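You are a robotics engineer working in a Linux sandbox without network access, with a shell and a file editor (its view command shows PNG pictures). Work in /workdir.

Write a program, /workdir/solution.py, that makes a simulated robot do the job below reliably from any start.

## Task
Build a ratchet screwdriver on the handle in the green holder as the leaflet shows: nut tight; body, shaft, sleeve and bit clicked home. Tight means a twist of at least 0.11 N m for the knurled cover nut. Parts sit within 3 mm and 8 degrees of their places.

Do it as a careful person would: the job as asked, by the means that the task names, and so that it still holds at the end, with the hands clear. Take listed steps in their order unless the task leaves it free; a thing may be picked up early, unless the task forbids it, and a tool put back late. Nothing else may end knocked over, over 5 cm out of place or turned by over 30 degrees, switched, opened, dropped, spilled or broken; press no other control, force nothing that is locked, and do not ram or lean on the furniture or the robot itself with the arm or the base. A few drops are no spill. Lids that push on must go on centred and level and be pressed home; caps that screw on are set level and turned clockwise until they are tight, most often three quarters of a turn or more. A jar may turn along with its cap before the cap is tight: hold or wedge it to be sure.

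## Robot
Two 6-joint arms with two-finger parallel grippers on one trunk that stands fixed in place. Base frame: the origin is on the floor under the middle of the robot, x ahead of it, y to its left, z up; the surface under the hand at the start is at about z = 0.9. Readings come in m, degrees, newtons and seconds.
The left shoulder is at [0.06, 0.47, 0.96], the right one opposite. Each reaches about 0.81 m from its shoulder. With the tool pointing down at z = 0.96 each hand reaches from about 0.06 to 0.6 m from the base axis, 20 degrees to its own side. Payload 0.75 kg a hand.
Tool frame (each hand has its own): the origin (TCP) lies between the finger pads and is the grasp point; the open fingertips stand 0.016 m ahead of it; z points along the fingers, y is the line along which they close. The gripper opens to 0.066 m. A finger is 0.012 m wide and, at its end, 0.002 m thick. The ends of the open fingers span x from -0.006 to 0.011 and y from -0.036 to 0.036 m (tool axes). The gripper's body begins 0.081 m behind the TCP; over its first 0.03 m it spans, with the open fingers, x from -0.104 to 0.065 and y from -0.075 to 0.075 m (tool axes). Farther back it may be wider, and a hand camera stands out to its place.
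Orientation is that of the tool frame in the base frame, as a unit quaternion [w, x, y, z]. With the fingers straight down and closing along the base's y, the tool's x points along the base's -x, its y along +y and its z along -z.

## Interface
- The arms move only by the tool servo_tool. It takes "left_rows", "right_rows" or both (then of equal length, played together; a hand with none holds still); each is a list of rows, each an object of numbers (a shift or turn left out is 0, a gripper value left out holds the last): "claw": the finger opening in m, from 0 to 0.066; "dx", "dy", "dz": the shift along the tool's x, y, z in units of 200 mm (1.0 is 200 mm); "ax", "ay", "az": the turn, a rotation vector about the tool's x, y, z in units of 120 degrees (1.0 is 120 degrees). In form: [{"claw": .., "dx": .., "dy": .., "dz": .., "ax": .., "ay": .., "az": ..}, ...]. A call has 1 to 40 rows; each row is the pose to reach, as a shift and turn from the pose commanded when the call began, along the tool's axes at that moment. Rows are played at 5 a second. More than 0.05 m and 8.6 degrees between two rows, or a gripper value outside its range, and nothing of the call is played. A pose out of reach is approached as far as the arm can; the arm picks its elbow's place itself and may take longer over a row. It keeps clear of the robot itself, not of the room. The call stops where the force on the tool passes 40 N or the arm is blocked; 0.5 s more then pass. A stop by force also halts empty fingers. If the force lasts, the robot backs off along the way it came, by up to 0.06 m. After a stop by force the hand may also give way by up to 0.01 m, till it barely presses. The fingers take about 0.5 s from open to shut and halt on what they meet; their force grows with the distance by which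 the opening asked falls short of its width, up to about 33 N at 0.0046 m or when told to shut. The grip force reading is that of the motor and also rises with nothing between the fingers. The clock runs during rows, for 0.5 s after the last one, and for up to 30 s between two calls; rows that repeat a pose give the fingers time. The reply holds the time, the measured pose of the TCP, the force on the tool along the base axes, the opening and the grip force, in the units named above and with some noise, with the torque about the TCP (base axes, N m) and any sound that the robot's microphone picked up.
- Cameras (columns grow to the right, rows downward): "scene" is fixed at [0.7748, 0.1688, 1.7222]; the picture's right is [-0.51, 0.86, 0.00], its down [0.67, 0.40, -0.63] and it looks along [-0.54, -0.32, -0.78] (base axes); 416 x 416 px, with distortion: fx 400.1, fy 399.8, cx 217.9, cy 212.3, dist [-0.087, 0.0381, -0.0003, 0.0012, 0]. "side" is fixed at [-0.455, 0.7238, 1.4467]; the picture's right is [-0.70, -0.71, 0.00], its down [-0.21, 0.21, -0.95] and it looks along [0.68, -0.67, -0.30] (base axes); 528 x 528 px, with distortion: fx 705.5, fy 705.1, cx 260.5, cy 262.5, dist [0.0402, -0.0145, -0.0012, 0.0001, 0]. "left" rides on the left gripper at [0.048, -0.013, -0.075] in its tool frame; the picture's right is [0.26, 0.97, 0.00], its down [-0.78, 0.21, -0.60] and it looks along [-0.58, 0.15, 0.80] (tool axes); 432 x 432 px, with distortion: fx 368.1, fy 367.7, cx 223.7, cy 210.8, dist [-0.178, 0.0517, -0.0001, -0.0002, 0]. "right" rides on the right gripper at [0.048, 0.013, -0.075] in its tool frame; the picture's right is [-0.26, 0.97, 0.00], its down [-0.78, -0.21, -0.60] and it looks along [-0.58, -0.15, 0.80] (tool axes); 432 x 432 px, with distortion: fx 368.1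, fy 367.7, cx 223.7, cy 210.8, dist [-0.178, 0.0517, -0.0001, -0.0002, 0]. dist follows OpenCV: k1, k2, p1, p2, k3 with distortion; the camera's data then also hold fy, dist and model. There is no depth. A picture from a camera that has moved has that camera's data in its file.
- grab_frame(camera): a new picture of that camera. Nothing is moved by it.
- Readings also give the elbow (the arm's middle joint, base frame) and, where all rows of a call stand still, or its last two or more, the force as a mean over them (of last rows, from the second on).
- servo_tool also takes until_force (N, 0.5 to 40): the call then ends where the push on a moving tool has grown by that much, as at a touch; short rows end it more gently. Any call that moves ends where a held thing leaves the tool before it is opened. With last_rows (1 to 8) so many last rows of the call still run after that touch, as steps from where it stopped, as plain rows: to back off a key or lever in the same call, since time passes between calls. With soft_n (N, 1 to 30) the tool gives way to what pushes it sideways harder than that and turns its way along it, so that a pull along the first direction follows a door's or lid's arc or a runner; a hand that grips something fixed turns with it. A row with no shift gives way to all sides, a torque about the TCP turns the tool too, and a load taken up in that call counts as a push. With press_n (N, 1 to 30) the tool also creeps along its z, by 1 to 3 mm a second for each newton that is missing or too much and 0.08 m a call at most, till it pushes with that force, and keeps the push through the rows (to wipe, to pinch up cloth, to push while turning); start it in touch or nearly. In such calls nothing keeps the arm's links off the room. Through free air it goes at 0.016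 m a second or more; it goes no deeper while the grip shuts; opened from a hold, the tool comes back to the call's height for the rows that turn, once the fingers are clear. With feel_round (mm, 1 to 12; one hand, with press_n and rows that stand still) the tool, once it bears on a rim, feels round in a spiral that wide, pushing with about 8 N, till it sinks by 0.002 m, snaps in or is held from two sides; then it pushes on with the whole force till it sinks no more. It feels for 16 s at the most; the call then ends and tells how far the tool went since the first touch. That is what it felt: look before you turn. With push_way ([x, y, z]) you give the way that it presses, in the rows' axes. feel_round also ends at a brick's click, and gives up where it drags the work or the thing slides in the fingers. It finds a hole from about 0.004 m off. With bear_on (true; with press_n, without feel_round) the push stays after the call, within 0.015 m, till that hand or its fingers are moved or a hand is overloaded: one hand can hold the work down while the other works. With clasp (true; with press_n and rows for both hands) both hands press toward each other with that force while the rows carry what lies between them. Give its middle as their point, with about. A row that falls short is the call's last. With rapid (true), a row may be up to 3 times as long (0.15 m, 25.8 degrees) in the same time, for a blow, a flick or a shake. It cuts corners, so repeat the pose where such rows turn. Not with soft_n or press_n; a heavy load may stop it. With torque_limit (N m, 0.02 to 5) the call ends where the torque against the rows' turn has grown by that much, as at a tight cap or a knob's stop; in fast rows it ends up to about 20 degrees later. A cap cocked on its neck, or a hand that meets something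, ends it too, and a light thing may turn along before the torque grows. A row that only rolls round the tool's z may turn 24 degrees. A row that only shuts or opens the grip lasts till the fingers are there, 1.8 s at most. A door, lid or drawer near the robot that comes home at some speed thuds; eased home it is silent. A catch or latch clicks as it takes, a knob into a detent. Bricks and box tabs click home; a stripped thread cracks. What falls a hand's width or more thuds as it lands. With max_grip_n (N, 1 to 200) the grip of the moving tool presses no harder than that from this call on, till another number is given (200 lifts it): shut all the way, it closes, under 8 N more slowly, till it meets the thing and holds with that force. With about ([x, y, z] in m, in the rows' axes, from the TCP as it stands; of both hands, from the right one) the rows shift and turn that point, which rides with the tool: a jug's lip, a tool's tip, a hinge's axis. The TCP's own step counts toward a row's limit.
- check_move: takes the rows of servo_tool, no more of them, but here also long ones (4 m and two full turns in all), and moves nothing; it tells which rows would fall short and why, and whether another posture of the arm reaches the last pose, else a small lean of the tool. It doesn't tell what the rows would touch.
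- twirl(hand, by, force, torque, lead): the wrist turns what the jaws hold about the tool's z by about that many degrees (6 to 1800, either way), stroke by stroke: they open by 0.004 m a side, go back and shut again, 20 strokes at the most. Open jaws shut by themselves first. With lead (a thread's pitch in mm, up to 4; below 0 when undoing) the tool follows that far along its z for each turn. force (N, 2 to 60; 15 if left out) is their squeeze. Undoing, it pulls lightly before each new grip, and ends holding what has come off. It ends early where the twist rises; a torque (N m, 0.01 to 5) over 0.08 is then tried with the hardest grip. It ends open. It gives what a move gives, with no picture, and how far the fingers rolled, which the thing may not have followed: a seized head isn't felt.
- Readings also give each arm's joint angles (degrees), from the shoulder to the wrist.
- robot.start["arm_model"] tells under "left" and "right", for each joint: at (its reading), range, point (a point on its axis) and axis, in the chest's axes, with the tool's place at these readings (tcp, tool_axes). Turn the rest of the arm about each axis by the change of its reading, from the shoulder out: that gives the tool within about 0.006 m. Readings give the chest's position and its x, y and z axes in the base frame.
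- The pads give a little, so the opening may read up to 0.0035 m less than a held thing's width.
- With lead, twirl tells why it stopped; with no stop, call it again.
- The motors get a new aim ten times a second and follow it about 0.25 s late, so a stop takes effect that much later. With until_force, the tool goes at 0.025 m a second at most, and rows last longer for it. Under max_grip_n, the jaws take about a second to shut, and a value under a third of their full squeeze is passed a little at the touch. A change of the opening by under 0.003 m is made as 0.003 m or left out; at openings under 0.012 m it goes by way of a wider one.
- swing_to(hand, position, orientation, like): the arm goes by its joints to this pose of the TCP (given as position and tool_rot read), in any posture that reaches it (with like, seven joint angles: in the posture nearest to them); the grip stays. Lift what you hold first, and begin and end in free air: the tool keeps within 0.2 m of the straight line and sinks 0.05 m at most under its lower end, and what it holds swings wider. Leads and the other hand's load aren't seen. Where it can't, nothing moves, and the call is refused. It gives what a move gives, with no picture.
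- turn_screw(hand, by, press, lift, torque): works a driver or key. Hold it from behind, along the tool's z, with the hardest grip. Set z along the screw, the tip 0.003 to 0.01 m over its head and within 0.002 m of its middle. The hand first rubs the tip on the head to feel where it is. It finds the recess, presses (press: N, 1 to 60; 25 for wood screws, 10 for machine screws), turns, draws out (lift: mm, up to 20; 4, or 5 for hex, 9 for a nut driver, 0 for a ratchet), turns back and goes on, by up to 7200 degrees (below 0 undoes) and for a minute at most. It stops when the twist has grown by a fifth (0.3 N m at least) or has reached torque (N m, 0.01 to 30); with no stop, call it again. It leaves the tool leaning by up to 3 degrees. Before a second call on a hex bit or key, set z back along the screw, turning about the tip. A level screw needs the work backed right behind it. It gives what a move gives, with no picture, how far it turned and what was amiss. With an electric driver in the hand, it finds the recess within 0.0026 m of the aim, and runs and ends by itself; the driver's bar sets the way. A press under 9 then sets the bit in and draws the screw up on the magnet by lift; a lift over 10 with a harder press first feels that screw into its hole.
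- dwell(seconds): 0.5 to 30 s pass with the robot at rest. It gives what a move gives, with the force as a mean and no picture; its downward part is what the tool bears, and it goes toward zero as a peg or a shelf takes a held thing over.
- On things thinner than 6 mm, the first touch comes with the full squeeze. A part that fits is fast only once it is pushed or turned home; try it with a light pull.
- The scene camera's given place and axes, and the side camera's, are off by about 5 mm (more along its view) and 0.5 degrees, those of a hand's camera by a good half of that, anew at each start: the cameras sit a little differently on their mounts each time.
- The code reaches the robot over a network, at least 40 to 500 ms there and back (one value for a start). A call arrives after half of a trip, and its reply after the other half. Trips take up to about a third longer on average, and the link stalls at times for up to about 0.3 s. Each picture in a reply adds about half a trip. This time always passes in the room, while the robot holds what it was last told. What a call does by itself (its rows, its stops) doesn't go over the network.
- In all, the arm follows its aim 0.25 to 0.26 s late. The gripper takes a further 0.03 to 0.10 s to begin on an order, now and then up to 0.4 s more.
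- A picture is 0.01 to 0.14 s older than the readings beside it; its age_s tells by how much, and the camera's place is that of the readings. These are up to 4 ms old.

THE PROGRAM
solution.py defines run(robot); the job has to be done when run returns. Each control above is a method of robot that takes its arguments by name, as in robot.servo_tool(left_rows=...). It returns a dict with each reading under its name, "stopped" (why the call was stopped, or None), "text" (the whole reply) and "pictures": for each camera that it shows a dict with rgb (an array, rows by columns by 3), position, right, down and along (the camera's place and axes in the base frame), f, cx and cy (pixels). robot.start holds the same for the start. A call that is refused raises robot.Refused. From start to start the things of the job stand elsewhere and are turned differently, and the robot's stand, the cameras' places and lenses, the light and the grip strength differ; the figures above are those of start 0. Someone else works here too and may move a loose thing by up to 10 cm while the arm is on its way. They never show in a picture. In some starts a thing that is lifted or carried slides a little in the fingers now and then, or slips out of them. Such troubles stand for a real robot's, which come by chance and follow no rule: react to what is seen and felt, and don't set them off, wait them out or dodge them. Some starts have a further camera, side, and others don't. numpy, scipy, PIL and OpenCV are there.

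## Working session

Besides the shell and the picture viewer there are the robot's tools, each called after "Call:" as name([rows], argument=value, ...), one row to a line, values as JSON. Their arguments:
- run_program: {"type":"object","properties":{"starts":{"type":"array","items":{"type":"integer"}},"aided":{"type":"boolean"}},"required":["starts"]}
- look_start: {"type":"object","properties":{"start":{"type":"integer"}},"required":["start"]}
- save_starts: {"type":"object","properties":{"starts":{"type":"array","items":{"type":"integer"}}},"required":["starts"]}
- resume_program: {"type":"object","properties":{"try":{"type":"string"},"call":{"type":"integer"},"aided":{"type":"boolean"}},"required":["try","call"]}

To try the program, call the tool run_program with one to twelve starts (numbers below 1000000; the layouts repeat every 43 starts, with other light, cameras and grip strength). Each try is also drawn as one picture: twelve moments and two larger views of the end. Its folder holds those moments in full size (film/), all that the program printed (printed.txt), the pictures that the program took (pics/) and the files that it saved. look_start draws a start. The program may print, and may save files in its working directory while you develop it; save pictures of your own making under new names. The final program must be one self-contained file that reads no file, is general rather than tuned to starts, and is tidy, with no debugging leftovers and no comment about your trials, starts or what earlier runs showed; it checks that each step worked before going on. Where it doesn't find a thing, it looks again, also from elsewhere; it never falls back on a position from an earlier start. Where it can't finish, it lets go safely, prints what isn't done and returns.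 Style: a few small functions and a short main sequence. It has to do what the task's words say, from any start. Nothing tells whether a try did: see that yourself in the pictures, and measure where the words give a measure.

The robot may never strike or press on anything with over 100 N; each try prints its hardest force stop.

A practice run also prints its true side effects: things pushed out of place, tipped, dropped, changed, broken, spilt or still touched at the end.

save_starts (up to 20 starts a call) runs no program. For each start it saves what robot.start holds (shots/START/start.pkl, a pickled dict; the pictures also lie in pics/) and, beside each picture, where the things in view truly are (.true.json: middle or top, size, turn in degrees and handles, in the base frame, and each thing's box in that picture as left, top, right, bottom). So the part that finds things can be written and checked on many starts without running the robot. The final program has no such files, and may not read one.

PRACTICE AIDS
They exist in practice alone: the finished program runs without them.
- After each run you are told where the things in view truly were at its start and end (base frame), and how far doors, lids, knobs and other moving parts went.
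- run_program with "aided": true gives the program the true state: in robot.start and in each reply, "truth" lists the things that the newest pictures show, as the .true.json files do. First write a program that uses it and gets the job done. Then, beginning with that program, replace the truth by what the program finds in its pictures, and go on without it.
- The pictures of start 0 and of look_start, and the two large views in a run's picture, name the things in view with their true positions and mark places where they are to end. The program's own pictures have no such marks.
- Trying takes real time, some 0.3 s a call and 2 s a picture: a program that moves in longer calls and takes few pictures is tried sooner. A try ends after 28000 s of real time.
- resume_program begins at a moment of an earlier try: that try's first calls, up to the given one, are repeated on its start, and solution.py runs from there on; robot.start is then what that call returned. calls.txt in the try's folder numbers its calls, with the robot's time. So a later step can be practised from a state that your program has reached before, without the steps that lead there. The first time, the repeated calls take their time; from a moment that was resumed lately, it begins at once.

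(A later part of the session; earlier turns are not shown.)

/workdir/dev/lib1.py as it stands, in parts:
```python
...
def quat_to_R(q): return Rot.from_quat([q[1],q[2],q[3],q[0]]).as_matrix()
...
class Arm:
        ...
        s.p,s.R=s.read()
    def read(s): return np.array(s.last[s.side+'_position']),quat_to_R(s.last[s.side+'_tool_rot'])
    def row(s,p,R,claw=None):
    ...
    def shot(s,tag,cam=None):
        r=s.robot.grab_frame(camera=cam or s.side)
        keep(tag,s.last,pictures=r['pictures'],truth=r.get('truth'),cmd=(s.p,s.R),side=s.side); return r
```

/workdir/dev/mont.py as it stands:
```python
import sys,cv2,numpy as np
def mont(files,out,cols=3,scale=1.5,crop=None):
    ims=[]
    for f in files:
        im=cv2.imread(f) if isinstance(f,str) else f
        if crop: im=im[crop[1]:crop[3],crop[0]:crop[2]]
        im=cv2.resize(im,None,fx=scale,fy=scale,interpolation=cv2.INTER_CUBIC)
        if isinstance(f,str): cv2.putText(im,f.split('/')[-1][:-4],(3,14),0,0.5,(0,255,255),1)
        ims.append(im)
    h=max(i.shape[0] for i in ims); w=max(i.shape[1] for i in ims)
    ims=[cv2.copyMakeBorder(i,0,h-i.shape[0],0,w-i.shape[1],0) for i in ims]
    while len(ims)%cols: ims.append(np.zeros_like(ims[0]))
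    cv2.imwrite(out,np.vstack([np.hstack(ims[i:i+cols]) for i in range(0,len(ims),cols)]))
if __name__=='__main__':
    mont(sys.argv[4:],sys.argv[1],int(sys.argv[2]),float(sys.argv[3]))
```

Call:
run_program(starts=[3,6,9], aided=true)

```text
start 3: the program ran to its end; ended at 192 s after 201 calls; force stops 0; side effects: none; picture: runs/005_start3/film.png
truly, at the start (base frame, m): small bronze bush middle [0.332, 0.205, 0.931], turned -90.0 degrees; steel pawl middle [0.332, 0.16, 0.929], turned -90.0 degrees; steel pawl middle [0.332, 0.115, 0.929], turned -90.0 degrees; ratchet gear middle [0.392, 0.136, 0.932], turned -90.0 degrees; fluted selector collar middle [0.392, 0.038, 0.932], turned -90.0 degrees; rod magnet middle [0.332, 0.07, 0.928], turned -90.0 degrees; ratchet body middle [0.392, 0.196, 0.927], turned -90.0 degrees; knurled cover nut middle [0.392, -0.02, 0.934], turned -90.0 degrees; screwdriver shaft middle [0.392, 0.086, 0.95], turned -90.0 degrees; bit holder sleeve middle [0.332, 0.025, 0.94], turned -90.0 degrees; new cross-head bit middle [0.356, -0.079, 0.903], turned -97.0 degrees; bare screwdriver handle middle [0.373, -0.17, 0.962], turned -90.0 degrees; beige parts board middle [0.362, 0.095, 0.912], turned -90.0 degrees; screwdriver leaflet middle [0.571, -0.199, 1.033], turned -86.0 degrees
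truly, at the end (base frame, m): small bronze bush middle [0.332, 0.205, 0.931], turned -90.0 degrees; steel pawl middle [0.332, 0.16, 0.929], turned -90.0 degrees; steel pawl middle [0.332, 0.115, 0.929], turned -90.0 degrees; ratchet gear middle [0.392, 0.136, 0.932], turned -90.0 degrees; fluted selector collar middle [0.392, 0.038, 0.932], turned -90.0 degrees; rod magnet middle [0.332, 0.07, 0.928], turned -90.0 degrees; ratchet body middle [0.392, 0.196, 0.927], turned -90.0 degrees; knurled cover nut middle [0.392, -0.02, 0.934], turned -90.0 degrees; screwdriver shaft middle [0.392, 0.086, 0.95], turned -90.0 degrees; bit holder sleeve middle [0.332, 0.027, 0.94], turned -90.0 degrees; new cross-head bit middle [0.356, -0.079, 0.903], turned -97.0 degrees; beige parts board middle [0.362, 0.095, 0.912], turned -90.0 degrees; bare screwdriver handle middle [0.373, -0.17, 0.962], turned -90.0 degrees; screwdriver leaflet middle [0.571, -0.199, 1.033], turned -86.0 degrees; yellow rag middle [0.68, 0.16, 0.903], its own corners [[0.535, 0.265, 0.902], [0.57, 0.028, 0.904], [0.823, 0.057, 0.901], [0.791, 0.301, 0.903]], 95% lying open
  4.5,   3.8, -15.8]), array([-1.57,  1.6 , -0.06])) [-0.06  2.01  0.04  0.01  0.19 -0.01] None
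('handle', 0.08, 0, 0) (array([ 0.2,  0.9, -3.3]), array([-0.46,  0.23,  0.11])) [ 0.15  0.42  0.03 -0.18  0.04 -0.  ] None
('handle', 0.08, 90, 0) (array([ 0.5,  0.5, -5.6]), array([-0.57,  0.73, -0.16])) [-0.04  0.65  0.13  0.1   0.14  0.14] None
('handle', 0.08, 40, 20) (array([  3.1,   2.1, -16.4]), array([-1.73,  1.73,  0.32])) [-0.15  2.13 -0.02  0.13  0.32 -0.49] None
('handle', 0.08, 40, 35) (array([  2.4,   2.2, -14.8]), array([-1.59,  1.68, -0.08])) [-0.03  1.94 -0.12  0.06  0.5   0.01] None
('handle', 0.05, 40, 0) (array([  1.7,   1.2, -10.7]), array([-1.41,  1.19, -0.01])) [ 0.05  1.65 -0.35 -0.19  0.53  0.04] None
('handle', 0.05, 0, 20) (array([  1.8,   3.2, -15.4]), array([-1.49,  1.7 , -0.15])) [-0.07  2.21 -0.31  0.38  0.33 -0.02] None
('handle', 0.05, 40, 20) (array([  0.9,   0.7, -15.8]), array([-1.65,  1.64,  0.1 ])) [-0.02  1.77  0.33  0.01  0.21 -0.13] None
('handle', 0.05, 90, 20) (array([ 0.6, -0.9, -2.6]), array([-0.7 ,  0.46, -0.25])) [ 0.01  0.45 -0.24 -0.38  0.48  0.42] None
('handle', 0.05, 40, 35) (array([  0.8,   0.5, -11.4]), array([-1.26,  1.41, -0.01])) [-0.09  1.38 -0.01  0.21  0.51 -0.17] None
('handle', 0.035, 40, 20) (array([-0.9,  0. , -1. ]), array([-0.46,  0.35,  0.19])) [ 0.11  0.23 -0.22 -0.05  0.55 -0.1 ] None
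('board', -0.09, 0, 0.14, 50, 30) (array([  1.3,   0.9, -14. ]), array([-1.47,  1.09, -0.02])) [-0.14  1.48 -0.23  0.27  0.55 -0.18] None
('board', -0.115, -0.03, 0.04, 50, 0) (array([ 0.1, -1.6, -2.6]), array([-0.51,  0.01, -0.2 ])) [-0.    0.07  0.37 -0.25  0.    0.2 ] None
('board', -0.115, -0.03, 0.04, 50, 20) (array([-0.4, -2.6, -9.8]), array([-1.15,  0.81, -0.27])) [-0.13  0.8   0.35  0.11  0.26  0.1 ] None
('board', -0.115, -0.03, 0.04, 0, 20) (array([  0. ,  -1.6, -20.2]), array([-2.16,  1.36, -0.27])) [-0.19  2.21 -0.09  0.38  0.39 -0.12] None
('board', -0.115, -0.03, 0.04, 90, 20) (array([ -0.4,  -2.5, -12.9]), array([-1.36,  0.92, -0.08])) [-0.11  1.09  0.47 -0.04  0.08 -0.  ] None
('board', -0.116, 0.03, 0.055, 50, 15) (array([  0.7,  -0.4, -18.6]), array([-1.93,  1.27,  0.36])) [-0.08  2.17 -0.51 -0.    0.65 -0.47] None
('board', -0.07, -0.03, 0.065, 50, 20) (array([  1. ,  -0.6, -25.1]), array([-2.52,  1.17,  0.05])) [-0.09  2.52  0.   -0.07  0.24 -0.16] None
('board', -0.058, 0.03, 0.06, 50, 30) (array([ -1.2,  -1.2, -27.1]), array([-2.74,  1.78,  0.13])) [-0.    2.53 -0.16  0.19  0.89 -0.26] None

start 6: the program ran to its end; ended at 239 s after 193 calls; force stops 0; side effects: none; picture: runs/005_start6/film.png
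truly, at the start (base frame, m): small bronze bush middle [0.4, 0.18, 0.931], turned -94.0 degrees; steel pawl middle [0.397, 0.135, 0.929], turned -94.0 degrees; steel pawl middle [0.394, 0.09, 0.929], turned -94.0 degrees; ratchet gear middle [0.455, 0.105, 0.932], turned -94.0 degrees; fluted selector collar middle [0.448, 0.008, 0.932], turned -94.0 degrees; rod magnet middle [0.39, 0.045, 0.928], turned -94.0 degrees; ratchet body middle [0.459, 0.165, 0.927], turned -94.0 degrees; knurled cover nut middle [0.444, -0.05, 0.934], turned -94.0 degrees; screwdriver shaft middle [0.451, 0.055, 0.95], turned -94.0 degrees; bit holder sleeve middle [0.387, 0.0, 0.94], turned -94.0 degrees; new cross-head bit middle [0.514, -0.12, 0.903], turned 6.0 degrees; bare screwdriver handle middle [0.423, -0.22, 0.962], turned -90.0 degrees; beige parts board middle [0.422, 0.068, 0.912], turned -94.0 degrees; screwdriver leaflet middle [0.637, -0.268, 1.033], turned -90.0 degrees
truly, at the end (base frame, m): small bronze bush middle [0.4, 0.18, 0.931], turned -94.0 degrees; steel pawl middle [0.397, 0.135, 0.929], turned -94.0 degrees; steel pawl middle [0.394, 0.09, 0.929], turned -95.0 degrees; ratchet gear middle [0.455, 0.105, 0.932], turned -94.0 degrees; fluted selector collar middle [0.448, 0.008, 0.932], turned -94.0 degrees; rod magnet middle [0.39, 0.045, 0.928], turned -94.0 degrees; ratchet body middle [0.459, 0.165, 0.927], turned -94.0 degrees; knurled cover nut middle [0.444, -0.05, 0.934], turned -94.0 degrees; screwdriver shaft middle [0.451, 0.055, 0.95], turned -94.0 degrees; bit holder sleeve middle [0.387, -0.001, 0.94], turned -94.0 degrees; new cross-head bit middle [0.514, -0.12, 0.903], turned 6.0 degrees; beige parts board middle [0.422, 0.068,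 0.912], turned -94.0 degrees; bare screwdriver handle middle [0.423, -0.22, 0.962], turned -90.0 degrees; yellow rag middle [0.73, 0.11, 0.903], its own corners [[0.585, 0.215, 0.902], [0.62, -0.022, 0.904], [0.873, 0.007, 0.901], [0.841, 0.251, 0.903]], 95% lying open; screwdriver leaflet middle [0.637, -0.268, 1.033], turned -90.0 degrees
y([  4.4,   3.1, -15.5]), array([-1.35,  2.06, -0.11])) [ 0.05  2.09 -0.24 -0.07  0.6   0.19] None
('handle', 0.08, 0, 0) (array([ 0.6, -0.4, -1.4]), array([-0.11,  0.23,  0.11])) [-0.1   0.2  -0.03  0.04  0.08 -0.21] None
('handle', 0.08, 90, 0) (array([ 1.1,  0.6, -6. ]), array([-0.49,  0.65, -0.32])) [-0.    0.67  0.16 -0.03 -0.02  0.31] None
('handle', 0.08, 40, 20) (array([  3. ,   2.4, -14.7]), array([-1.5 ,  1.95,  0.  ])) [ 0.14  2.19 -0.49 -0.22  0.75  0.15] None
('handle', 0.08, 40, 35) (array([  2.6,   2.3, -13.7]), array([-1.3 ,  1.75,  0.16])) [ 0.11  1.89 -0.28 -0.16  0.57  0.01] None
('handle', 0.05, 40, 0) (array([  1.9,   1.1, -11.4]), array([-0.9 ,  1.14,  0.13])) [ 0.02  1.37  0.16 -0.1  -0.08 -0.12] None
('handle', 0.05, 0, 20) (array([  0.9,   1.2, -15.8]), array([-1.45,  1.92,  0.33])) [-0.06  1.84  0.21  0.25  0.26 -0.47] None
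('handle', 0.05, 40, 20) (array([  0.5,   0.7, -15.7]), array([-1.63,  2.03, -0.11])) [ 0.18  1.87  0.09 -0.35  0.62  0.35] None
('handle', 0.05, 90, 20) (array([ 1.8, -0.2, -3. ]), array([-0.7 ,  0.59, -0.06])) [ 0.03  0.84 -0.73 -0.41  0.66  0.31] None
('handle', 0.05, 40, 35) (array([  0.8,   0.4, -12.1]), array([-1.16,  1.56, -0.07])) [ 0.07  1.41  0.03 -0.3   0.48  0.28] None
('handle', 0.035, 40, 20) (array([-0.4, -1.2, -3. ]), array([-0.25,  0.54,  0.02])) [-0.17  0.21  0.18  0.16  0.21 -0.21] None
('board', -0.09, 0, 0.14, 50, 30) (array([  1.5,   0.6, -17.3]), array([-1.7 ,  1.14, -0.21])) [ 0.    1.6   0.11 -0.26  0.33  0.21] None
('board', -0.115, -0.03, 0.04, 50, 0) (array([ 0.1, -1.4, -3.4]), array([-0.51,  0.27, -0.1 ])) [-0.07  0.27  0.17 -0.09  0.12  0.03] None
('board', -0.115, -0.03, 0.04, 50, 20) (array([-0.1,  1. , -4.3]), array([-0.78,  0.46, -0.01])) [ 0.12  0.88 -0.77 -0.15  0.79  0.16] None
('board', -0.115, -0.03, 0.04, 0, 20) (array([-1.3,  2.3,  5.3]), array([ 0.51, -0.39, -0.26])) [ 0.31 -0.24 -0.53 -0.16  0.3   0.53] None
('board', -0.115, -0.03, 0.04, 90, 20) (array([ -1. ,  -1.2, -15. ]), array([-1.7 ,  1.21,  0.13])) [ 0.07  1.63 -0.14 -0.31  0.56  0.14] None
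('board', -0.116, 0.03, 0.055, 50, 15) (array([ -1.2,  -0.1, -24.4]), array([-1.79,  1.88,  0.02])) [ 0.03  2.25  0.35  0.17 -0.01  0.  ] None
('board', -0.07, -0.03, 0.065, 50, 20) (array([  1.1,   0.4, -24.2]), array([-2.25,  1.69, -0.01])) [-0.13  2.79 -0.71  0.19  0.73 -0.16] None
('board', -0.058, 0.03, 0.06, 50, 30) (array([ -0.1,  -0.5, -27. ]), array([-2.26,  1.86,  0.17])) [-0.07  2.57 -0.22  0.17  0.58 -0.3 ] None

start 9: the program ran to its end; ended at 198 s after 193 calls; force stops 0; side effects: none; picture: runs/005_start9/film.png
truly, at the start (base frame, m): small bronze bush middle [0.413, 0.188, 0.931], turned -97.0 degrees; steel pawl middle [0.407, 0.143, 0.929], turned -97.0 degrees; steel pawl middle [0.401, 0.099, 0.929], turned -97.0 degrees; ratchet gear middle [0.463, 0.111, 0.932], turned -97.0 degrees; fluted selector collar middle [0.45, 0.014, 0.932], turned -97.0 degrees; rod magnet middle [0.395, 0.054, 0.928], turned -97.0 degrees; ratchet body middle [0.471, 0.17, 0.927], turned -97.0 degrees; knurled cover nut middle [0.443, -0.044, 0.934], turned -97.0 degrees; screwdriver shaft middle [0.457, 0.061, 0.95], turned -97.0 degrees; bit holder sleeve middle [0.389, 0.009, 0.94], turned -97.0 degrees; new cross-head bit middle [0.371, -0.192, 0.903], turned 93.0 degrees; bare screwdriver handle middle [0.423, -0.22, 0.962], turned -90.0 degrees; beige parts board middle [0.428, 0.075, 0.912], turned -97.0 degrees; screwdriver leaflet middle [0.634, -0.262, 1.033], turned -91.0 degrees
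truly, at the end (base frame, m): small bronze bush middle [0.413, 0.188, 0.931], turned -97.0 degrees; steel pawl middle [0.407, 0.143, 0.929], turned -97.0 degrees; steel pawl middle [0.401, 0.099, 0.929], turned -97.0 degrees; ratchet gear middle [0.463, 0.111, 0.932], turned -97.0 degrees; fluted selector collar middle [0.45, 0.014, 0.932], turned -97.0 degrees; rod magnet middle [0.395, 0.054, 0.928], turned -97.0 degrees; ratchet body middle [0.471, 0.17, 0.927], turned -97.0 degrees; knurled cover nut middle [0.443, -0.044, 0.934], turned -97.0 degrees; screwdriver shaft middle [0.451, 0.064, 0.951], turned -98.0 degrees; bit holder sleeve middle [0.39, 0.007, 0.94], turned -98.0 degrees; new cross-head bit middle [0.371, -0.192, 0.903], turned 93.0 degrees; beige parts board middle [0.428, 0.075, 0.912], turned -97.0 degrees; bare screwdriver handle middle [0.423, -0.22, 0.962], turned -90.0 degrees; yellow rag middle [0.73, 0.11, 0.903], its own corners [[0.585, 0.215, 0.902], [0.62, -0.022, 0.904], [0.873, 0.007, 0.901], [0.841, 0.251, 0.903]], 95% lying open; screwdriver leaflet middle [0.634, -0.262, 1.033], turned -91.0 degrees; front cover screw middle [0.872, -0.102, 0.941], turned -90.0 degrees
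rray([  4.6,   3.4, -16.2]), array([-1.68,  2.17,  0.07])) [ 0.14  2.34 -0.49 -0.23  0.89  0.06] None
('handle', 0.08, 0, 0) (array([ 1. , -0.3, -2.7]), array([-0.46,  0.46, -0.  ])) [-0.05  0.56 -0.31 -0.12  0.39 -0.08] None
('handle', 0.08, 90, 0) (array([ 1.4,  0.5, -7. ]), array([-0.65,  0.81, -0.32])) [-0.02  0.86  0.08 -0.07  0.1   0.29] None
('handle', 0.08, 40, 20) (array([  3.2,   2.2, -16.2]), array([-1.6 ,  2.16,  0.12])) [ 0.06  2.34 -0.44 -0.12  0.78 -0.05] None
('handle', 0.08, 40, 35) (array([  1.8,   2. , -15.1]), array([-1.38,  1.75, -0.01])) [ 0.23  1.77  0.1  -0.41  0.33  0.35] None
('handle', 0.05, 40, 0) (array([  1.8,   0.8, -12.4]), array([-0.91,  1.5 , -0.01])) [-0.09  1.53  0.12  0.1   0.1  -0.07] None
('handle', 0.05, 0, 20) (array([  2.3,   1.1, -15.4]), array([-1.39,  2.28, -0.01])) [-0.29  2.23 -0.46  0.53  0.78 -0.49] None
('handle', 0.05, 40, 20) (array([  1.7,   1.8, -16.7]), array([-1.57,  2.19, -0.13])) [ 0.15  2.25 -0.22 -0.2   0.65  0.33] None
('handle', 0.05, 90, 20) (array([ 0.8, -0.2, -3.1]), array([-0.62,  0.51, -0.08])) [ 0.08  0.59 -0.34 -0.37  0.42  0.3 ] None
('handle', 0.05, 40, 35) (array([  1.7,  -0.5, -12.7]), array([-1.08,  1.75, -0.17])) [-0.19  1.53 -0.01  0.01  0.54  0.03] None
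('handle', 0.035, 40, 20) (array([ 0. , -1.7, -1.6]), array([-0.56,  0.59, -0.42])) [-0.07  0.32 -0.28 -0.29  0.74  0.42] None
('board', -0.09, 0, 0.14, 50, 30) (array([  2.2,   0.6, -19.9]), array([-1.84,  1.56,  0.07])) [-0.21  1.96 -0.14  0.25  0.58 -0.31] None
('board', -0.115, -0.03, 0.04, 50, 0) (array([ 0.1, -3.3, -2.5]), array([-0.51,  0.27, -0.31])) [-0.19 -0.25  0.94 -0.09 -0.12  0.11] None
('board', -0.115, -0.03, 0.04, 50, 20) (array([ -0.1,  -2.1, -15.4]), array([-1.74,  1.18, -0.12])) [-0.09  1.58 -0.02 -0.09  0.54  0.04] None
('board', -0.115, -0.03, 0.04, 0, 20) (array([1.8, 0.3, 3.3]), array([ 0.13, -0.28, -0.09])) [-0.09  0.02 -0.61 -0.15  0.32 -0.08] None
('board', -0.115, -0.03, 0.04, 90, 20) (array([ -0.9,  -0.7, -15. ]), array([-1.69,  1.07,  0.02])) [ 0.14  1.61 -0.15 -0.42  0.45  0.31] None
('board', -0.116, 0.03, 0.055, 50, 15) (array([-0.7, -0.4, -8.6]), array([-0.88,  0.78, -0.07])) [ 0.04  0.87 -0.07 -0.05  0.38  0.12] None
('board', -0.07, -0.03, 0.065, 50, 20) (array([  0.3,  -1.6, -21.4]), array([-2.13,  1.5 , -0.13])) [-0.13  2.05 -0.01  0.06  0.56 -0.03] None
('board', -0.058, 0.03, 0.06, 50, 30) (array([ -0.6,   0.5, -18.2]), array([-1.69,  1.23,  0.08])) [ 0.1   1.88 -0.49 -0.1   0.7   0.02] None
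```

```bash
cd /workdir; python3 - <<'E'
import sys,pickle; sys.path.insert(0,'dev')
from mont import *
log=pickle.load(open('runs/005_start9/log.pkl','rb'))
ims=[]
for i,(tag,r) in enumerate(log):
    im=r['pictures'][r['side']]['rgb'][...,::-1].copy(); cv2.putText(im,f'{i} {tag}',(3,14),0,0.5,(0,255,255),1); ims.append(im)
print(len(ims))
mont(ims[:6]+ims[6:30:2]+ims[34:46:2],'v/m.png',6,0.75)
E
```

```text
53
```

View /workdir/v/m.png

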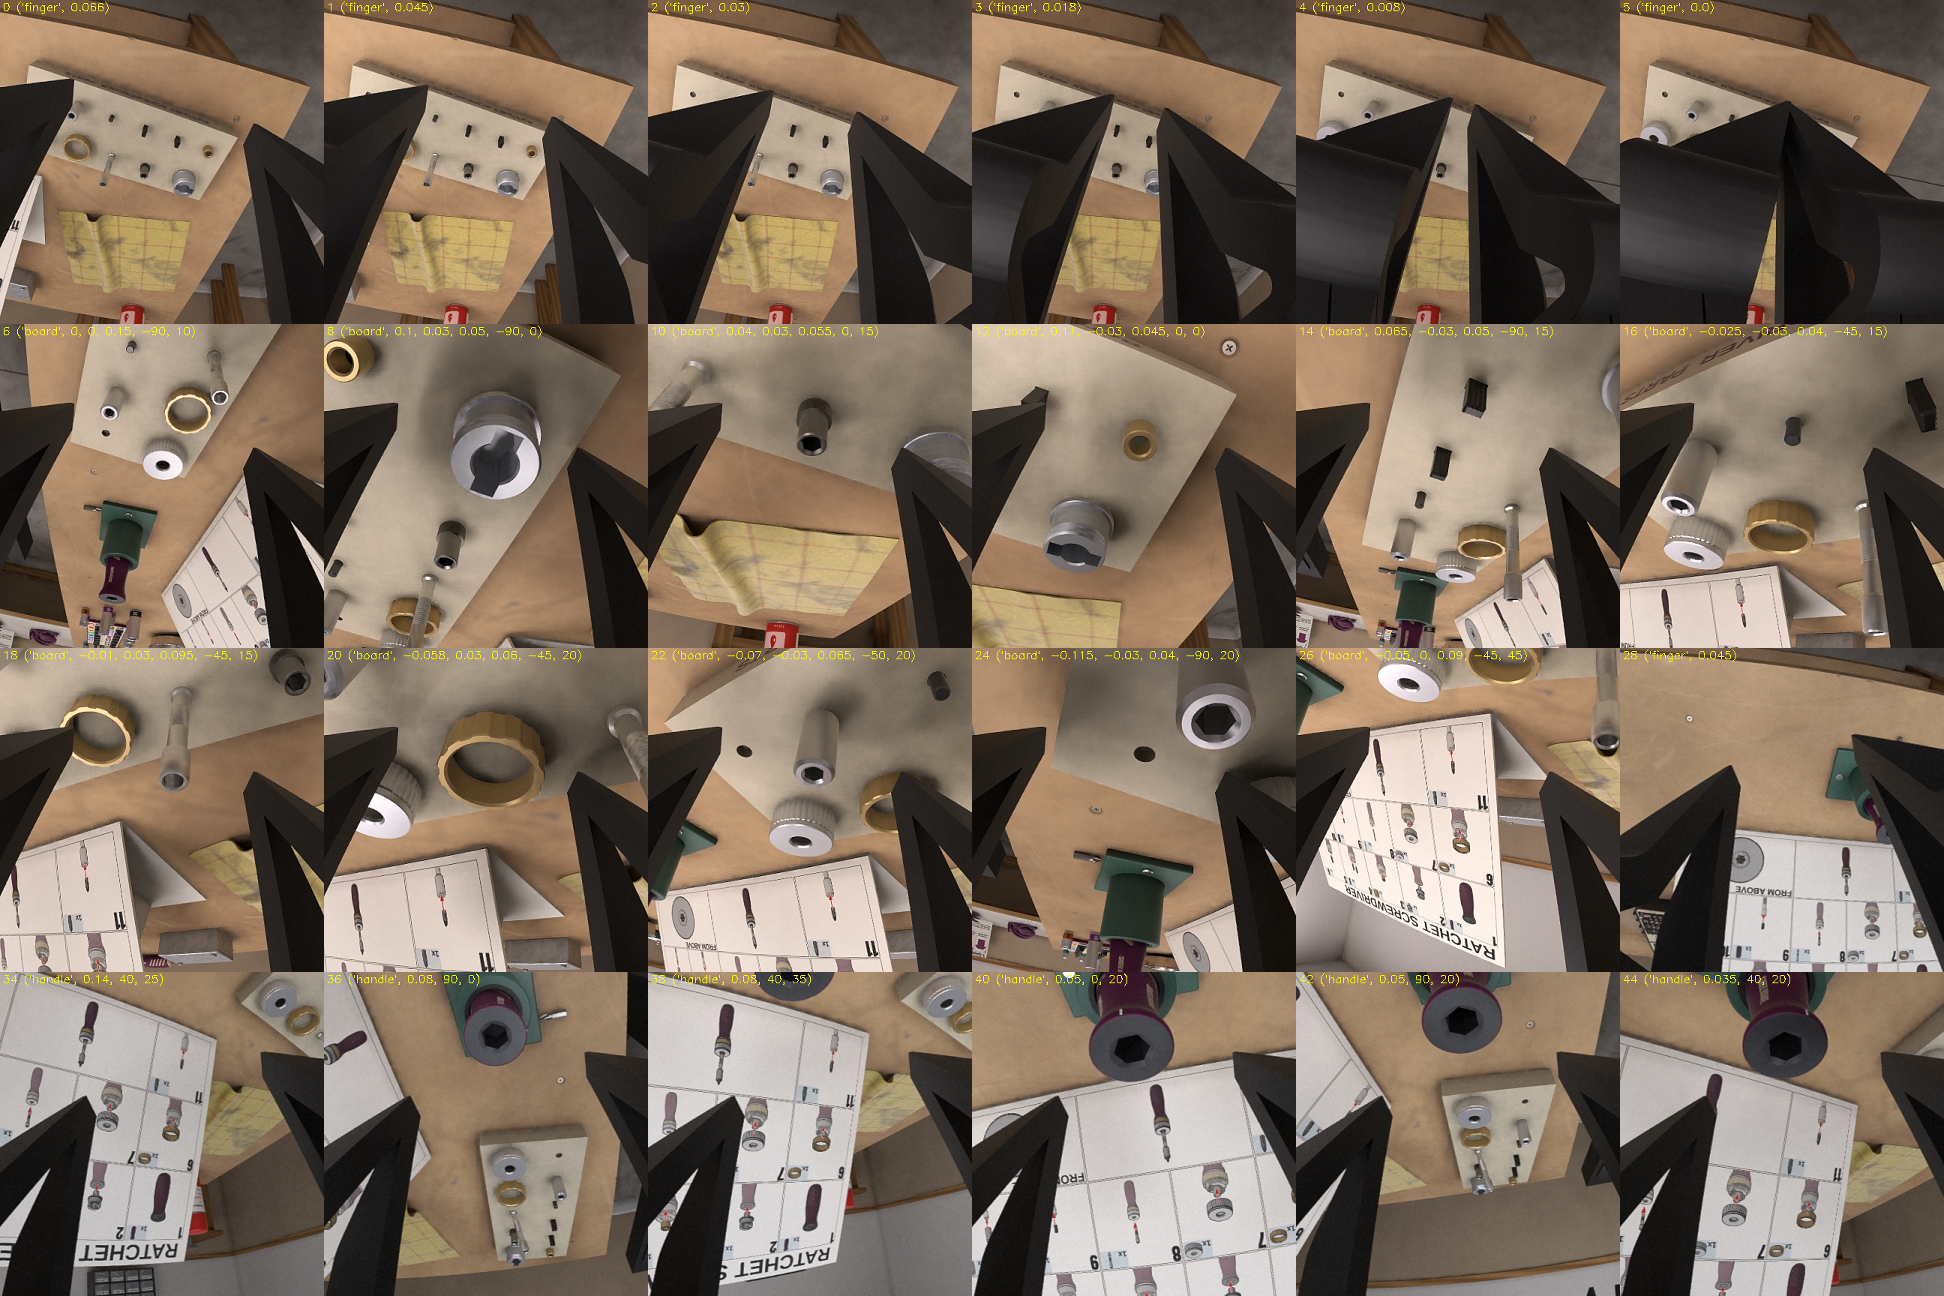

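```bash
cd /workdir/dev && cat > vis.py <<'E'
import numpy as np, cv2
from scipy.spatial.transform import Rotation as Rot
from scipy.spatial import ConvexHull
MM=1e-3
def frame(p=(0,0,0),R=np.eye(3)):
    T=np.eye(4); T[:3,:3]=R; T[:3,3]=p; return T
def nudge(x): return frame(x[:3],cv2.Rodrigues(np.asarray(x[3:6],float))[0])
def inv(T): return frame(-T[:3,:3].T@T[:3,3],T[:3,:3].T)
def apply(T,P): return P@T[:3,:3].T+T[:3,3]
def rz(a): c,s=np.cos(a),np.sin(a); return np.array([[c,-s,0],[s,c,0],[0,0,1]])

class Picture:
    def __init__(s,d):
        s.d=d; s.rgb=d['rgb']
        s.read=frame(d['position'],Rot.from_matrix(np.array([d['right'],d['down'],d['along']]).T).as_matrix())
        s.img=cv2.GaussianBlur(np.log(s.rgb.astype(np.float32)+25),(0,0),0.7)
        s.size=s.rgb.shape[0]
    def pixels(s,q):
        z=np.maximum(q[:,2],1e-3); x,y=q[:,0]/z,q[:,1]/z
        k1,k2,p1,p2,k3=s.d['dist']; r2=np.minimum(x*x+y*y,2); g=1+r2*(k1+r2*(k2+r2*k3))
        return np.c_[s.d['f']*(x*g+2*p1*x*y+p2*(r2+2*x*x))+s.d['cx'],s.d['fy']*(y*g+p1*(r2+2*y*y)+2*p2*x*y)+s.d['cy']]
    def rays(s,uv):
        K=np.array([[s.d['f'],0,s.d['cx']],[0,s.d['fy'],s.d['cy']],[0,0,1]])
        xy=cv2.undistortPointsIter(np.asarray(uv,float).reshape(-1,1,2),K,np.asarray(s.d['dist']),None,None,(3,20,1e-6))[:,0]
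        return np.c_[xy,np.ones(len(xy))]
    def sample(s,uv,img=None):
        uv=uv.astype(np.float32)
        return cv2.remap(s.img if img is None else img,uv[...,0],uv[...,1],cv2.INTER_LINEAR,borderMode=cv2.BORDER_REPLICATE)

def polygon(r,z,n,turn=0):
    a=np.radians(turn)+np.arange(n)*2*np.pi/n
    return np.c_[r*np.cos(a),r*np.sin(a),np.full(n,z)]
def oblong(x,y,z): return np.array([[x,y,z],[-x,y,z],[-x,-y,z],[x,-y,z]],float)

class Solid:
    """Edges and hiding volumes of a rigid thing; sizes are given in mm."""
    def __init__(s):
        s.a,s.b,s.walls,s.hulls,s.tag=[],[],[],[],[]
        s.rings=[]
    def ring(s,r,z,tag=None,at=(0,0)):
        s.rings.append((r*MM,z*MM,np.array(at)*MM,tag)); return s
    def line(s,a,b,tag=None):
        s.a.append(np.array(a)*MM); s.b.append(np.array(b)*MM); s.tag.append(tag); return s
    def loop(s,P,tag=None):
        for a,b in zip(P,np.roll(P,-1,0)): s.line(a,b,tag)
        return s
    def hull(s,P):
        s.hulls.append(np.unique(ConvexHull(np.array(P)*MM).equations.round(7),axis=0)); return s
    def wall(s,r,z0,z1,r1=None,tag=None):
        r1=r if r1 is None else r1
        s.walls.append((r*MM,r1*MM,z0*MM,z1*MM,tag))
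        return s.hull(np.r_[polygon(r,z0,20),polygon(r1,z1,20)])
    def prism(s,low,high,tag=None):
        for a,b in zip(low,high): s.line(a,b,tag)
        return s.hull(np.r_[low,high])
    def edges(s,eye,step):
        """Points on the edges and outlines as seen from eye, with their directions."""
        P,D,tags=[],[],[]
        segs=list(zip(s.a,s.b,s.tag))
        for r0,r1,z0,z1,tag in s.walls:
            d=np.hypot(*eye[:2]); c=(r0+(r1-r0)*(eye[2]-z0)/(z1-z0))/max(d,1e-6)
            if abs(c)<1:
                for a in np.arctan2(eye[1],eye[0])+np.arccos(c)*np.array([1,-1]):
                    segs.append((np.array([r0*np.cos(a),r0*np.sin(a),z0]),np.array([r1*np.cos(a),r1*np.sin(a),z1]),tag))
        for a,b,tag in segs:
            l=np.linalg.norm(b-a); n=int(np.clip(l/step,1,60))
            P.append(a+np.outer((np.arange(n)+.5)/n,b-a)); D.append(np.tile((b-a)/l,(n,1))); tags+=[tag]*n
        for r,z,at,tag in s.rings:
            n=int(np.clip(2*np.pi*r/step,10,72)); p=polygon(1,0,n)
            P.append(p*r+[*at,z]); D.append(p[:,[1,0,2]]*[-1,1,0]); tags+=[tag]*n
        if not P: return np.zeros((0,3)),np.zeros((0,3)),np.array([],object)
        return np.vstack(P),np.vstack(D),np.array(tags+[None],object)[:-1]
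    def hides(s,eye,P,margin):
        out=np.zeros(len(P),bool)
        for E in s.hulls:
            he=E[:,:3]@eye+E[:,3]-margin; hp=P@E[:,:3].T+E[:,3]-margin
            with np.errstate(divide='ignore',invalid='ignore'): t=he/(he-hp)
            enter=np.where((he>0)&(hp<=0),t,0).max(1); leave=np.where((he<=0)&(hp>0),t,1).min(1)
            out|=~((he>0)&(hp>0)).any(1)&(enter<leave)
        return out

def outline(pic,things,spacing=4):
    """Visible edge points of things [(solid, pose in the camera)]: owner, point, pixel, normal."""
    out=[]
    for k,(solid,T) in enumerate(things):
        eye=inv(T)[:3,3]
        P,D,tags=solid.edges(eye,spacing*np.linalg.norm(eye)/pic.d['f'])
        if not len(P): continue
        Q=apply(T,P); uv=pic.pixels(Q)
        d=pic.pixels(apply(T,P+D*1e-4))-uv; l=np.linalg.norm(d,axis=1)
        ok=(Q[:,2]>0.02)&(uv>3).all(1)&(uv<pic.size-4).all(1)&(l>0.25e-4*pic.d['f']/np.abs(Q[:,2]))
        for j,(other,To) in enumerate(things):
            if ok.any():
                Ti=inv(To)
                ok[ok]=~other.hides(Ti[:3,3],apply(Ti,Q[ok]),getattr(other,'margin',-0.2*MM))
        out.append((np.full(ok.sum(),k),P[ok],uv[ok],(d[:,::-1]*[1,-1]/np.maximum(l,1e-9)[:,None])[ok],tags[ok]))
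    return [np.concatenate(c) for c in zip(*out)]

def find_edges(pic,uv,n,reach,keep=4):
    """Offsets along n of the strongest colour steps near uv, with their strengths."""
    s=np.arange(-reach-1.5,reach+1.6,0.5); t=n[:,::-1]*[1,-1]
    prof=sum(pic.sample(uv[:,None]+n[:,None]*s[None,:,None]+t[:,None]*k) for k in (-1.2,0,1.2))/3
    g=prof[:,2:]-prof[:,:-2]; m=g.mean(2,keepdims=True)
    g=np.sqrt(m[...,0]**2+2*((g-m)**2).sum(2))
    a,b,c=g[:,:-2],g[:,1:-1],g[:,2:]
    peak=np.where((b>a)&(b>=c),b,0)
    at=s[2:-2]+0.25*(a-c)/np.minimum(a-2*b+c,-1e-9)
    best=np.argsort(-peak,1)[:,:keep]
    return np.take_along_axis(at,best,1),np.take_along_axis(peak,best,1)

def fit(scene,x,sigma,reaches=(8,4,2.5),x0=None):
    """Adjust x till the things of scene(x) = [(picture, things)] lie on the pictures' edges."""
    x=np.array(x,float); sigma=np.asarray(sigma,float); x0=x.copy() if x0 is None else x0
    for reach in reaches:
        marks=[]
        for pic,things in scene(x):
            k,P,uv,n,tags=outline(pic,things)
            marks.append((k,P,uv,n,tags,*find_edges(pic,uv,n,reach)))
        def shift(x):
            out=[]
            for (pic,things),(k,P,uv,n,*_) in zip(scene(x),marks):
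                T=np.array([t[1] for t in things])[k]
                out.append(((pic.pixels(np.einsum('nij,nj->ni',T[:,:3,:3],P)+T[:,:3,3])-uv)*n).sum(1))
            return np.concatenate(out)
        at,power=(np.concatenate([m[i] for m in marks]) for i in (5,6))
        sure=power**2/(power**2+0.03**2)*np.sqrt(power/(power.max(1,keepdims=True)+1e-9))
        base=shift(x); J=np.array([(shift(x+np.eye(len(x))[i]*1e-5)-base)/1e-5 for i in range(len(x))]).T*sigma
        dx=np.zeros(len(x))
        for width in np.geomspace(reach*0.6,max(0.6,reach*0.2),10):
            r=at-(base+J@dx)[:,None]
            like=sure*np.exp(-0.5*(r/width)**2)
            w=like/(like.sum(1,keepdims=True)+0.2)
            W=w.sum(1); noise=max(1.0,width*1.5)**2
            H=J.T@(J*W[:,None])/noise+np.eye(len(x))
            dx+=np.linalg.solve(H,J.T@(w*r).sum(1)/noise-((x-x0)/sigma+dx))
        x+=dx*sigma
    info=dict(marks=marks,res=(w*r).sum(1)/(W+1e-9),w=W,cov=np.linalg.inv(H)*np.outer(sigma,sigma),score=like.max(1))
    return x,info

def search(pic,things,span=48,rolls=(0,),count=3):
    """Camera turns (rotation vectors) that best slide the things' outline onto the picture's edges."""
    k,P,uv,n,_=outline(pic,things,5)
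    img=cv2.GaussianBlur(pic.img,(0,0),1.0)
    gx,gy=cv2.Sobel(img,-1,1,0)/8,cv2.Sobel(img,-1,0,1)/8
    maps=[]
    for a in np.arange(8)*np.pi/8:
        g=np.sqrt(((gx*np.cos(a)+gy*np.sin(a))**2).sum(2)); h=np.sqrt(((gx*np.sin(a)-gy*np.cos(a))**2).sum(2))
        g=np.maximum(g-h,0); g=cv2.dilate(g/(g+0.04),np.ones((3,3))); g=cv2.GaussianBlur(g,(0,0),1.5)
        maps.append(np.pad(g-cv2.blur(g,(25,25))*0.7,span+30))
    maps=np.array(maps); way=np.round(np.arctan2(n[:,1],n[:,0])/(np.pi/8)).astype(int)%8
    T=np.array([t[1] for t in things])[k]; Q=np.einsum('nij,nj->ni',T[:,:3,:3],P)+T[:,:3,3]
    g=np.arange(-span,span+1,3)/pic.d['f']; found=[]
    for roll in rolls:
        turns=np.array([(a,b,np.radians(roll)) for a in g for b in g]); 
        q=np.einsum('tij,nj->tni',Rot.from_rotvec(turns).as_matrix(),Q).reshape(-1,3)
        p=np.clip(np.round(pic.pixels(q)).astype(int)+span+30,0,maps.shape[1]-1).reshape(len(turns),-1,2)
        sc=maps[way[None],p[...,1],p[...,0]].mean(1).reshape(len(g),-1)
        top=(sc==cv2.dilate(sc,np.ones((5,5)))).ravel()
        found+=list(zip(sc.ravel()[top],turns[top]))
    found.sort(key=lambda f:-f[0])
    return found[:count]

def draw(pic,things,scale=3,info=None,gam=0.75):
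    im=cv2.resize((255*(pic.rgb[...,::-1]/255.)**gam).astype(np.uint8),None,fx=scale,fy=scale,interpolation=cv2.INTER_CUBIC)
    k,P,uv,n,_=outline(pic,things,3)
    for p in uv: cv2.circle(im,tuple(np.round(((p+.5)*scale-.5)*16).astype(int)),12,(0,0,255),-1,cv2.LINE_AA,4)
    return im
E
cat > mod0.py <<'E'
from vis import *
def lathe(walls,rings,name):
    s=Solid()
    for w in walls: s.wall(*w,tag=(name,'wall',w))
    for r in rings: s.ring(*r,tag=(name,'ring',r))
    return s
SEAT={'body':(30,100),'gear':(30,40),'shaft':(30,-10),'collar':(30,-58),'nut':(30,-116),'bush':(-30,110),'pawl1':(-30,65),'pawl2':(-30,20),'magnet':(-30,-25),'sleeve':(-30,-70)}
PART=dict(
 body=lathe([(17.5,0,3),(15.5,3,24)],[(17.5,0),(17.5,3),(15,24)],'body'),
 gear=lathe([(7,0,8),(5.5,8,22)],[(7,0),(7,8),(5.5,22)],'gear'),
 shaft=lathe([(5.5,0,2),(4,2,48),(5.5,50,62)],[(5.5,0),(5,62)],'shaft'),
 collar=lathe([(19.3,0,13)],[(19.3,0),(19.3,13),(16.3,13)],'collar'),
 nut=lathe([(19.3,0,18)],[(19.3,0),(18.5,18),(6.5,18)],'nut'),
 bush=lathe([(7,0,12)],[(7,0),(7,12),(4.3,12)],'bush'),
 magnet=lathe([(3,0,10)],[(3,0),(3,10)],'magnet'),
 sleeve=lathe([(7.5,0,30)],[(7.5,0),(7,30)],'sleeve'))
for n in('pawl1','pawl2'): PART[n]=Solid().prism(oblong(4,2.5,0),oblong(4,2.5,17.5),('pawl','v')).loop(oblong(4,2.5,17.5),('pawl','top')).loop(oblong(4,2.5,0),('pawl','foot'))
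BOARD=Solid().loop(oblong(62,140,0),('board','top')).hull(np.r_[oblong(62,140,0),oblong(62,140,-25)]).ring(3.8,0,('board','hole'),(-30,-115))
def board_things(T):
    return [(BOARD,T)]+[(PART[n],T@frame([x*MM,y*MM,0])) for n,(x,y) in SEAT.items()]
E
cat > t1.py <<'E'
import pickle,sys,time
from mod0 import *
from mont import mont
from lib1 import quat_to_R
log=pickle.load(open('../runs/005_start3/log.pkl','rb'))
TB=frame([0.362,0.0955,0.925])
FING=Solid().hull([(x,y,z) for x,z in ((-7,17),(7,17),(-12,-70),(25,-70)) for y in (0,3 if z>0 else 45)]); FING.margin=1*MM
ims=[]
for i in (6,9,10,13,15,18,21,24):
    tag,r=log[i]; side=r['side']; pic=Picture(r['pictures'][side])
    tool=frame(r[side+'_position'],quat_to_R(r[side+'_tool_rot'])); X=inv(pic.read)@tool; w=r[side+'_gripper_width']
    fing=[(FING,X@frame([0,w/2,0])),(FING,X@frame([0,-w/2,0],np.diag([1,-1,1])))]
    t=time.time()
    T0=inv(pic.read)@TB
    c=search(pic,board_things(T0)+fing,48,(-4,0,4))
    t1=time.time()
    best=[]
    for sc,turn in c:
        x,info=fit(lambda x:[(pic,board_things(nudge(x)@T0)+fing)],np.r_[0,0,0,turn],[.01]*3+[.06]*3,(12,8,4,2.5),x0=np.zeros(6))
        best.append((info['score'].mean(),x))
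    sc,x=max(best,key=lambda b:b[0])
    print(i,tag,[round(b[0],2) for b in best],(x[:3]*1000).round(1),np.degrees(x[3:]).round(2),round(t1-t,2),round(time.time()-t1,2))
    ims.append(draw(pic,board_things(nudge(x)@T0)+fing,2))
mont(ims[:4],'../v/m.png',2,1); mont(ims[4:],'../v/m2.png',2,1)
E
python3 t1.py
```

```text
6 ('board', 0, 0, 0.15, 0, 0) [np.float64(0.64), np.float64(0.64), np.float64(0.64)] [-5.5 -0.9  3.7] [-1.61  1.83 -0.8 ] 0.3 0.21
9 ('board', 0.1, 0.03, 0.06, 0, 0) [np.float64(0.53), np.float64(0.53), np.float64(0.52)] [-3.2  2.5  4.2] [-0.54  1.27 -0.16] 0.18 0.12
10 ('board', 0.1, 0.03, 0.05, -90, 0) [np.float64(0.55), np.float64(0.55), np.float64(0.56)] [-2.3  1.5  2.4] [ 1.07  1.18 -0.31] 0.33 0.25
13 ('board', 0.04, 0.03, 0.055, -90, 0) [np.float64(0.66), np.float64(0.66), np.float64(0.66)] [-2.5  2.1  2.5] [ 1.19  1.34 -0.36] 0.25 0.2
15 ('board', 0.065, -0.03, 0.05, 0, 15) [np.float64(0.58), np.float64(0.58), np.float64(0.47)] [-3.9 -0.4  4. ] [-1.8   1.05  0.05] 0.21 0.17
18 ('board', -0.025, -0.03, 0.04, -45, 15) [np.float64(0.31), np.float64(0.31), np.float64(0.56)] [-2.3 -0.1  4. ] [-0.54  1.24  0.26] 0.23 0.19
21 ('board', -0.01, 0.03, 0.095, 0, 35) [np.float64(0.58), np.float64(0.35), np.float64(0.47)] [-4.7 -0.3  3.7] [-1.78  1.04 -0.2 ] 0.15 0.12
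24 ('board', -0.07, -0.03, 0.065, -50, 20) [np.float64(0.58), np.float64(0.58), np.float64(0.58)] [-2.3 -0.6  3.8] [-0.55  1.21  0.27] 0.21 0.15
```

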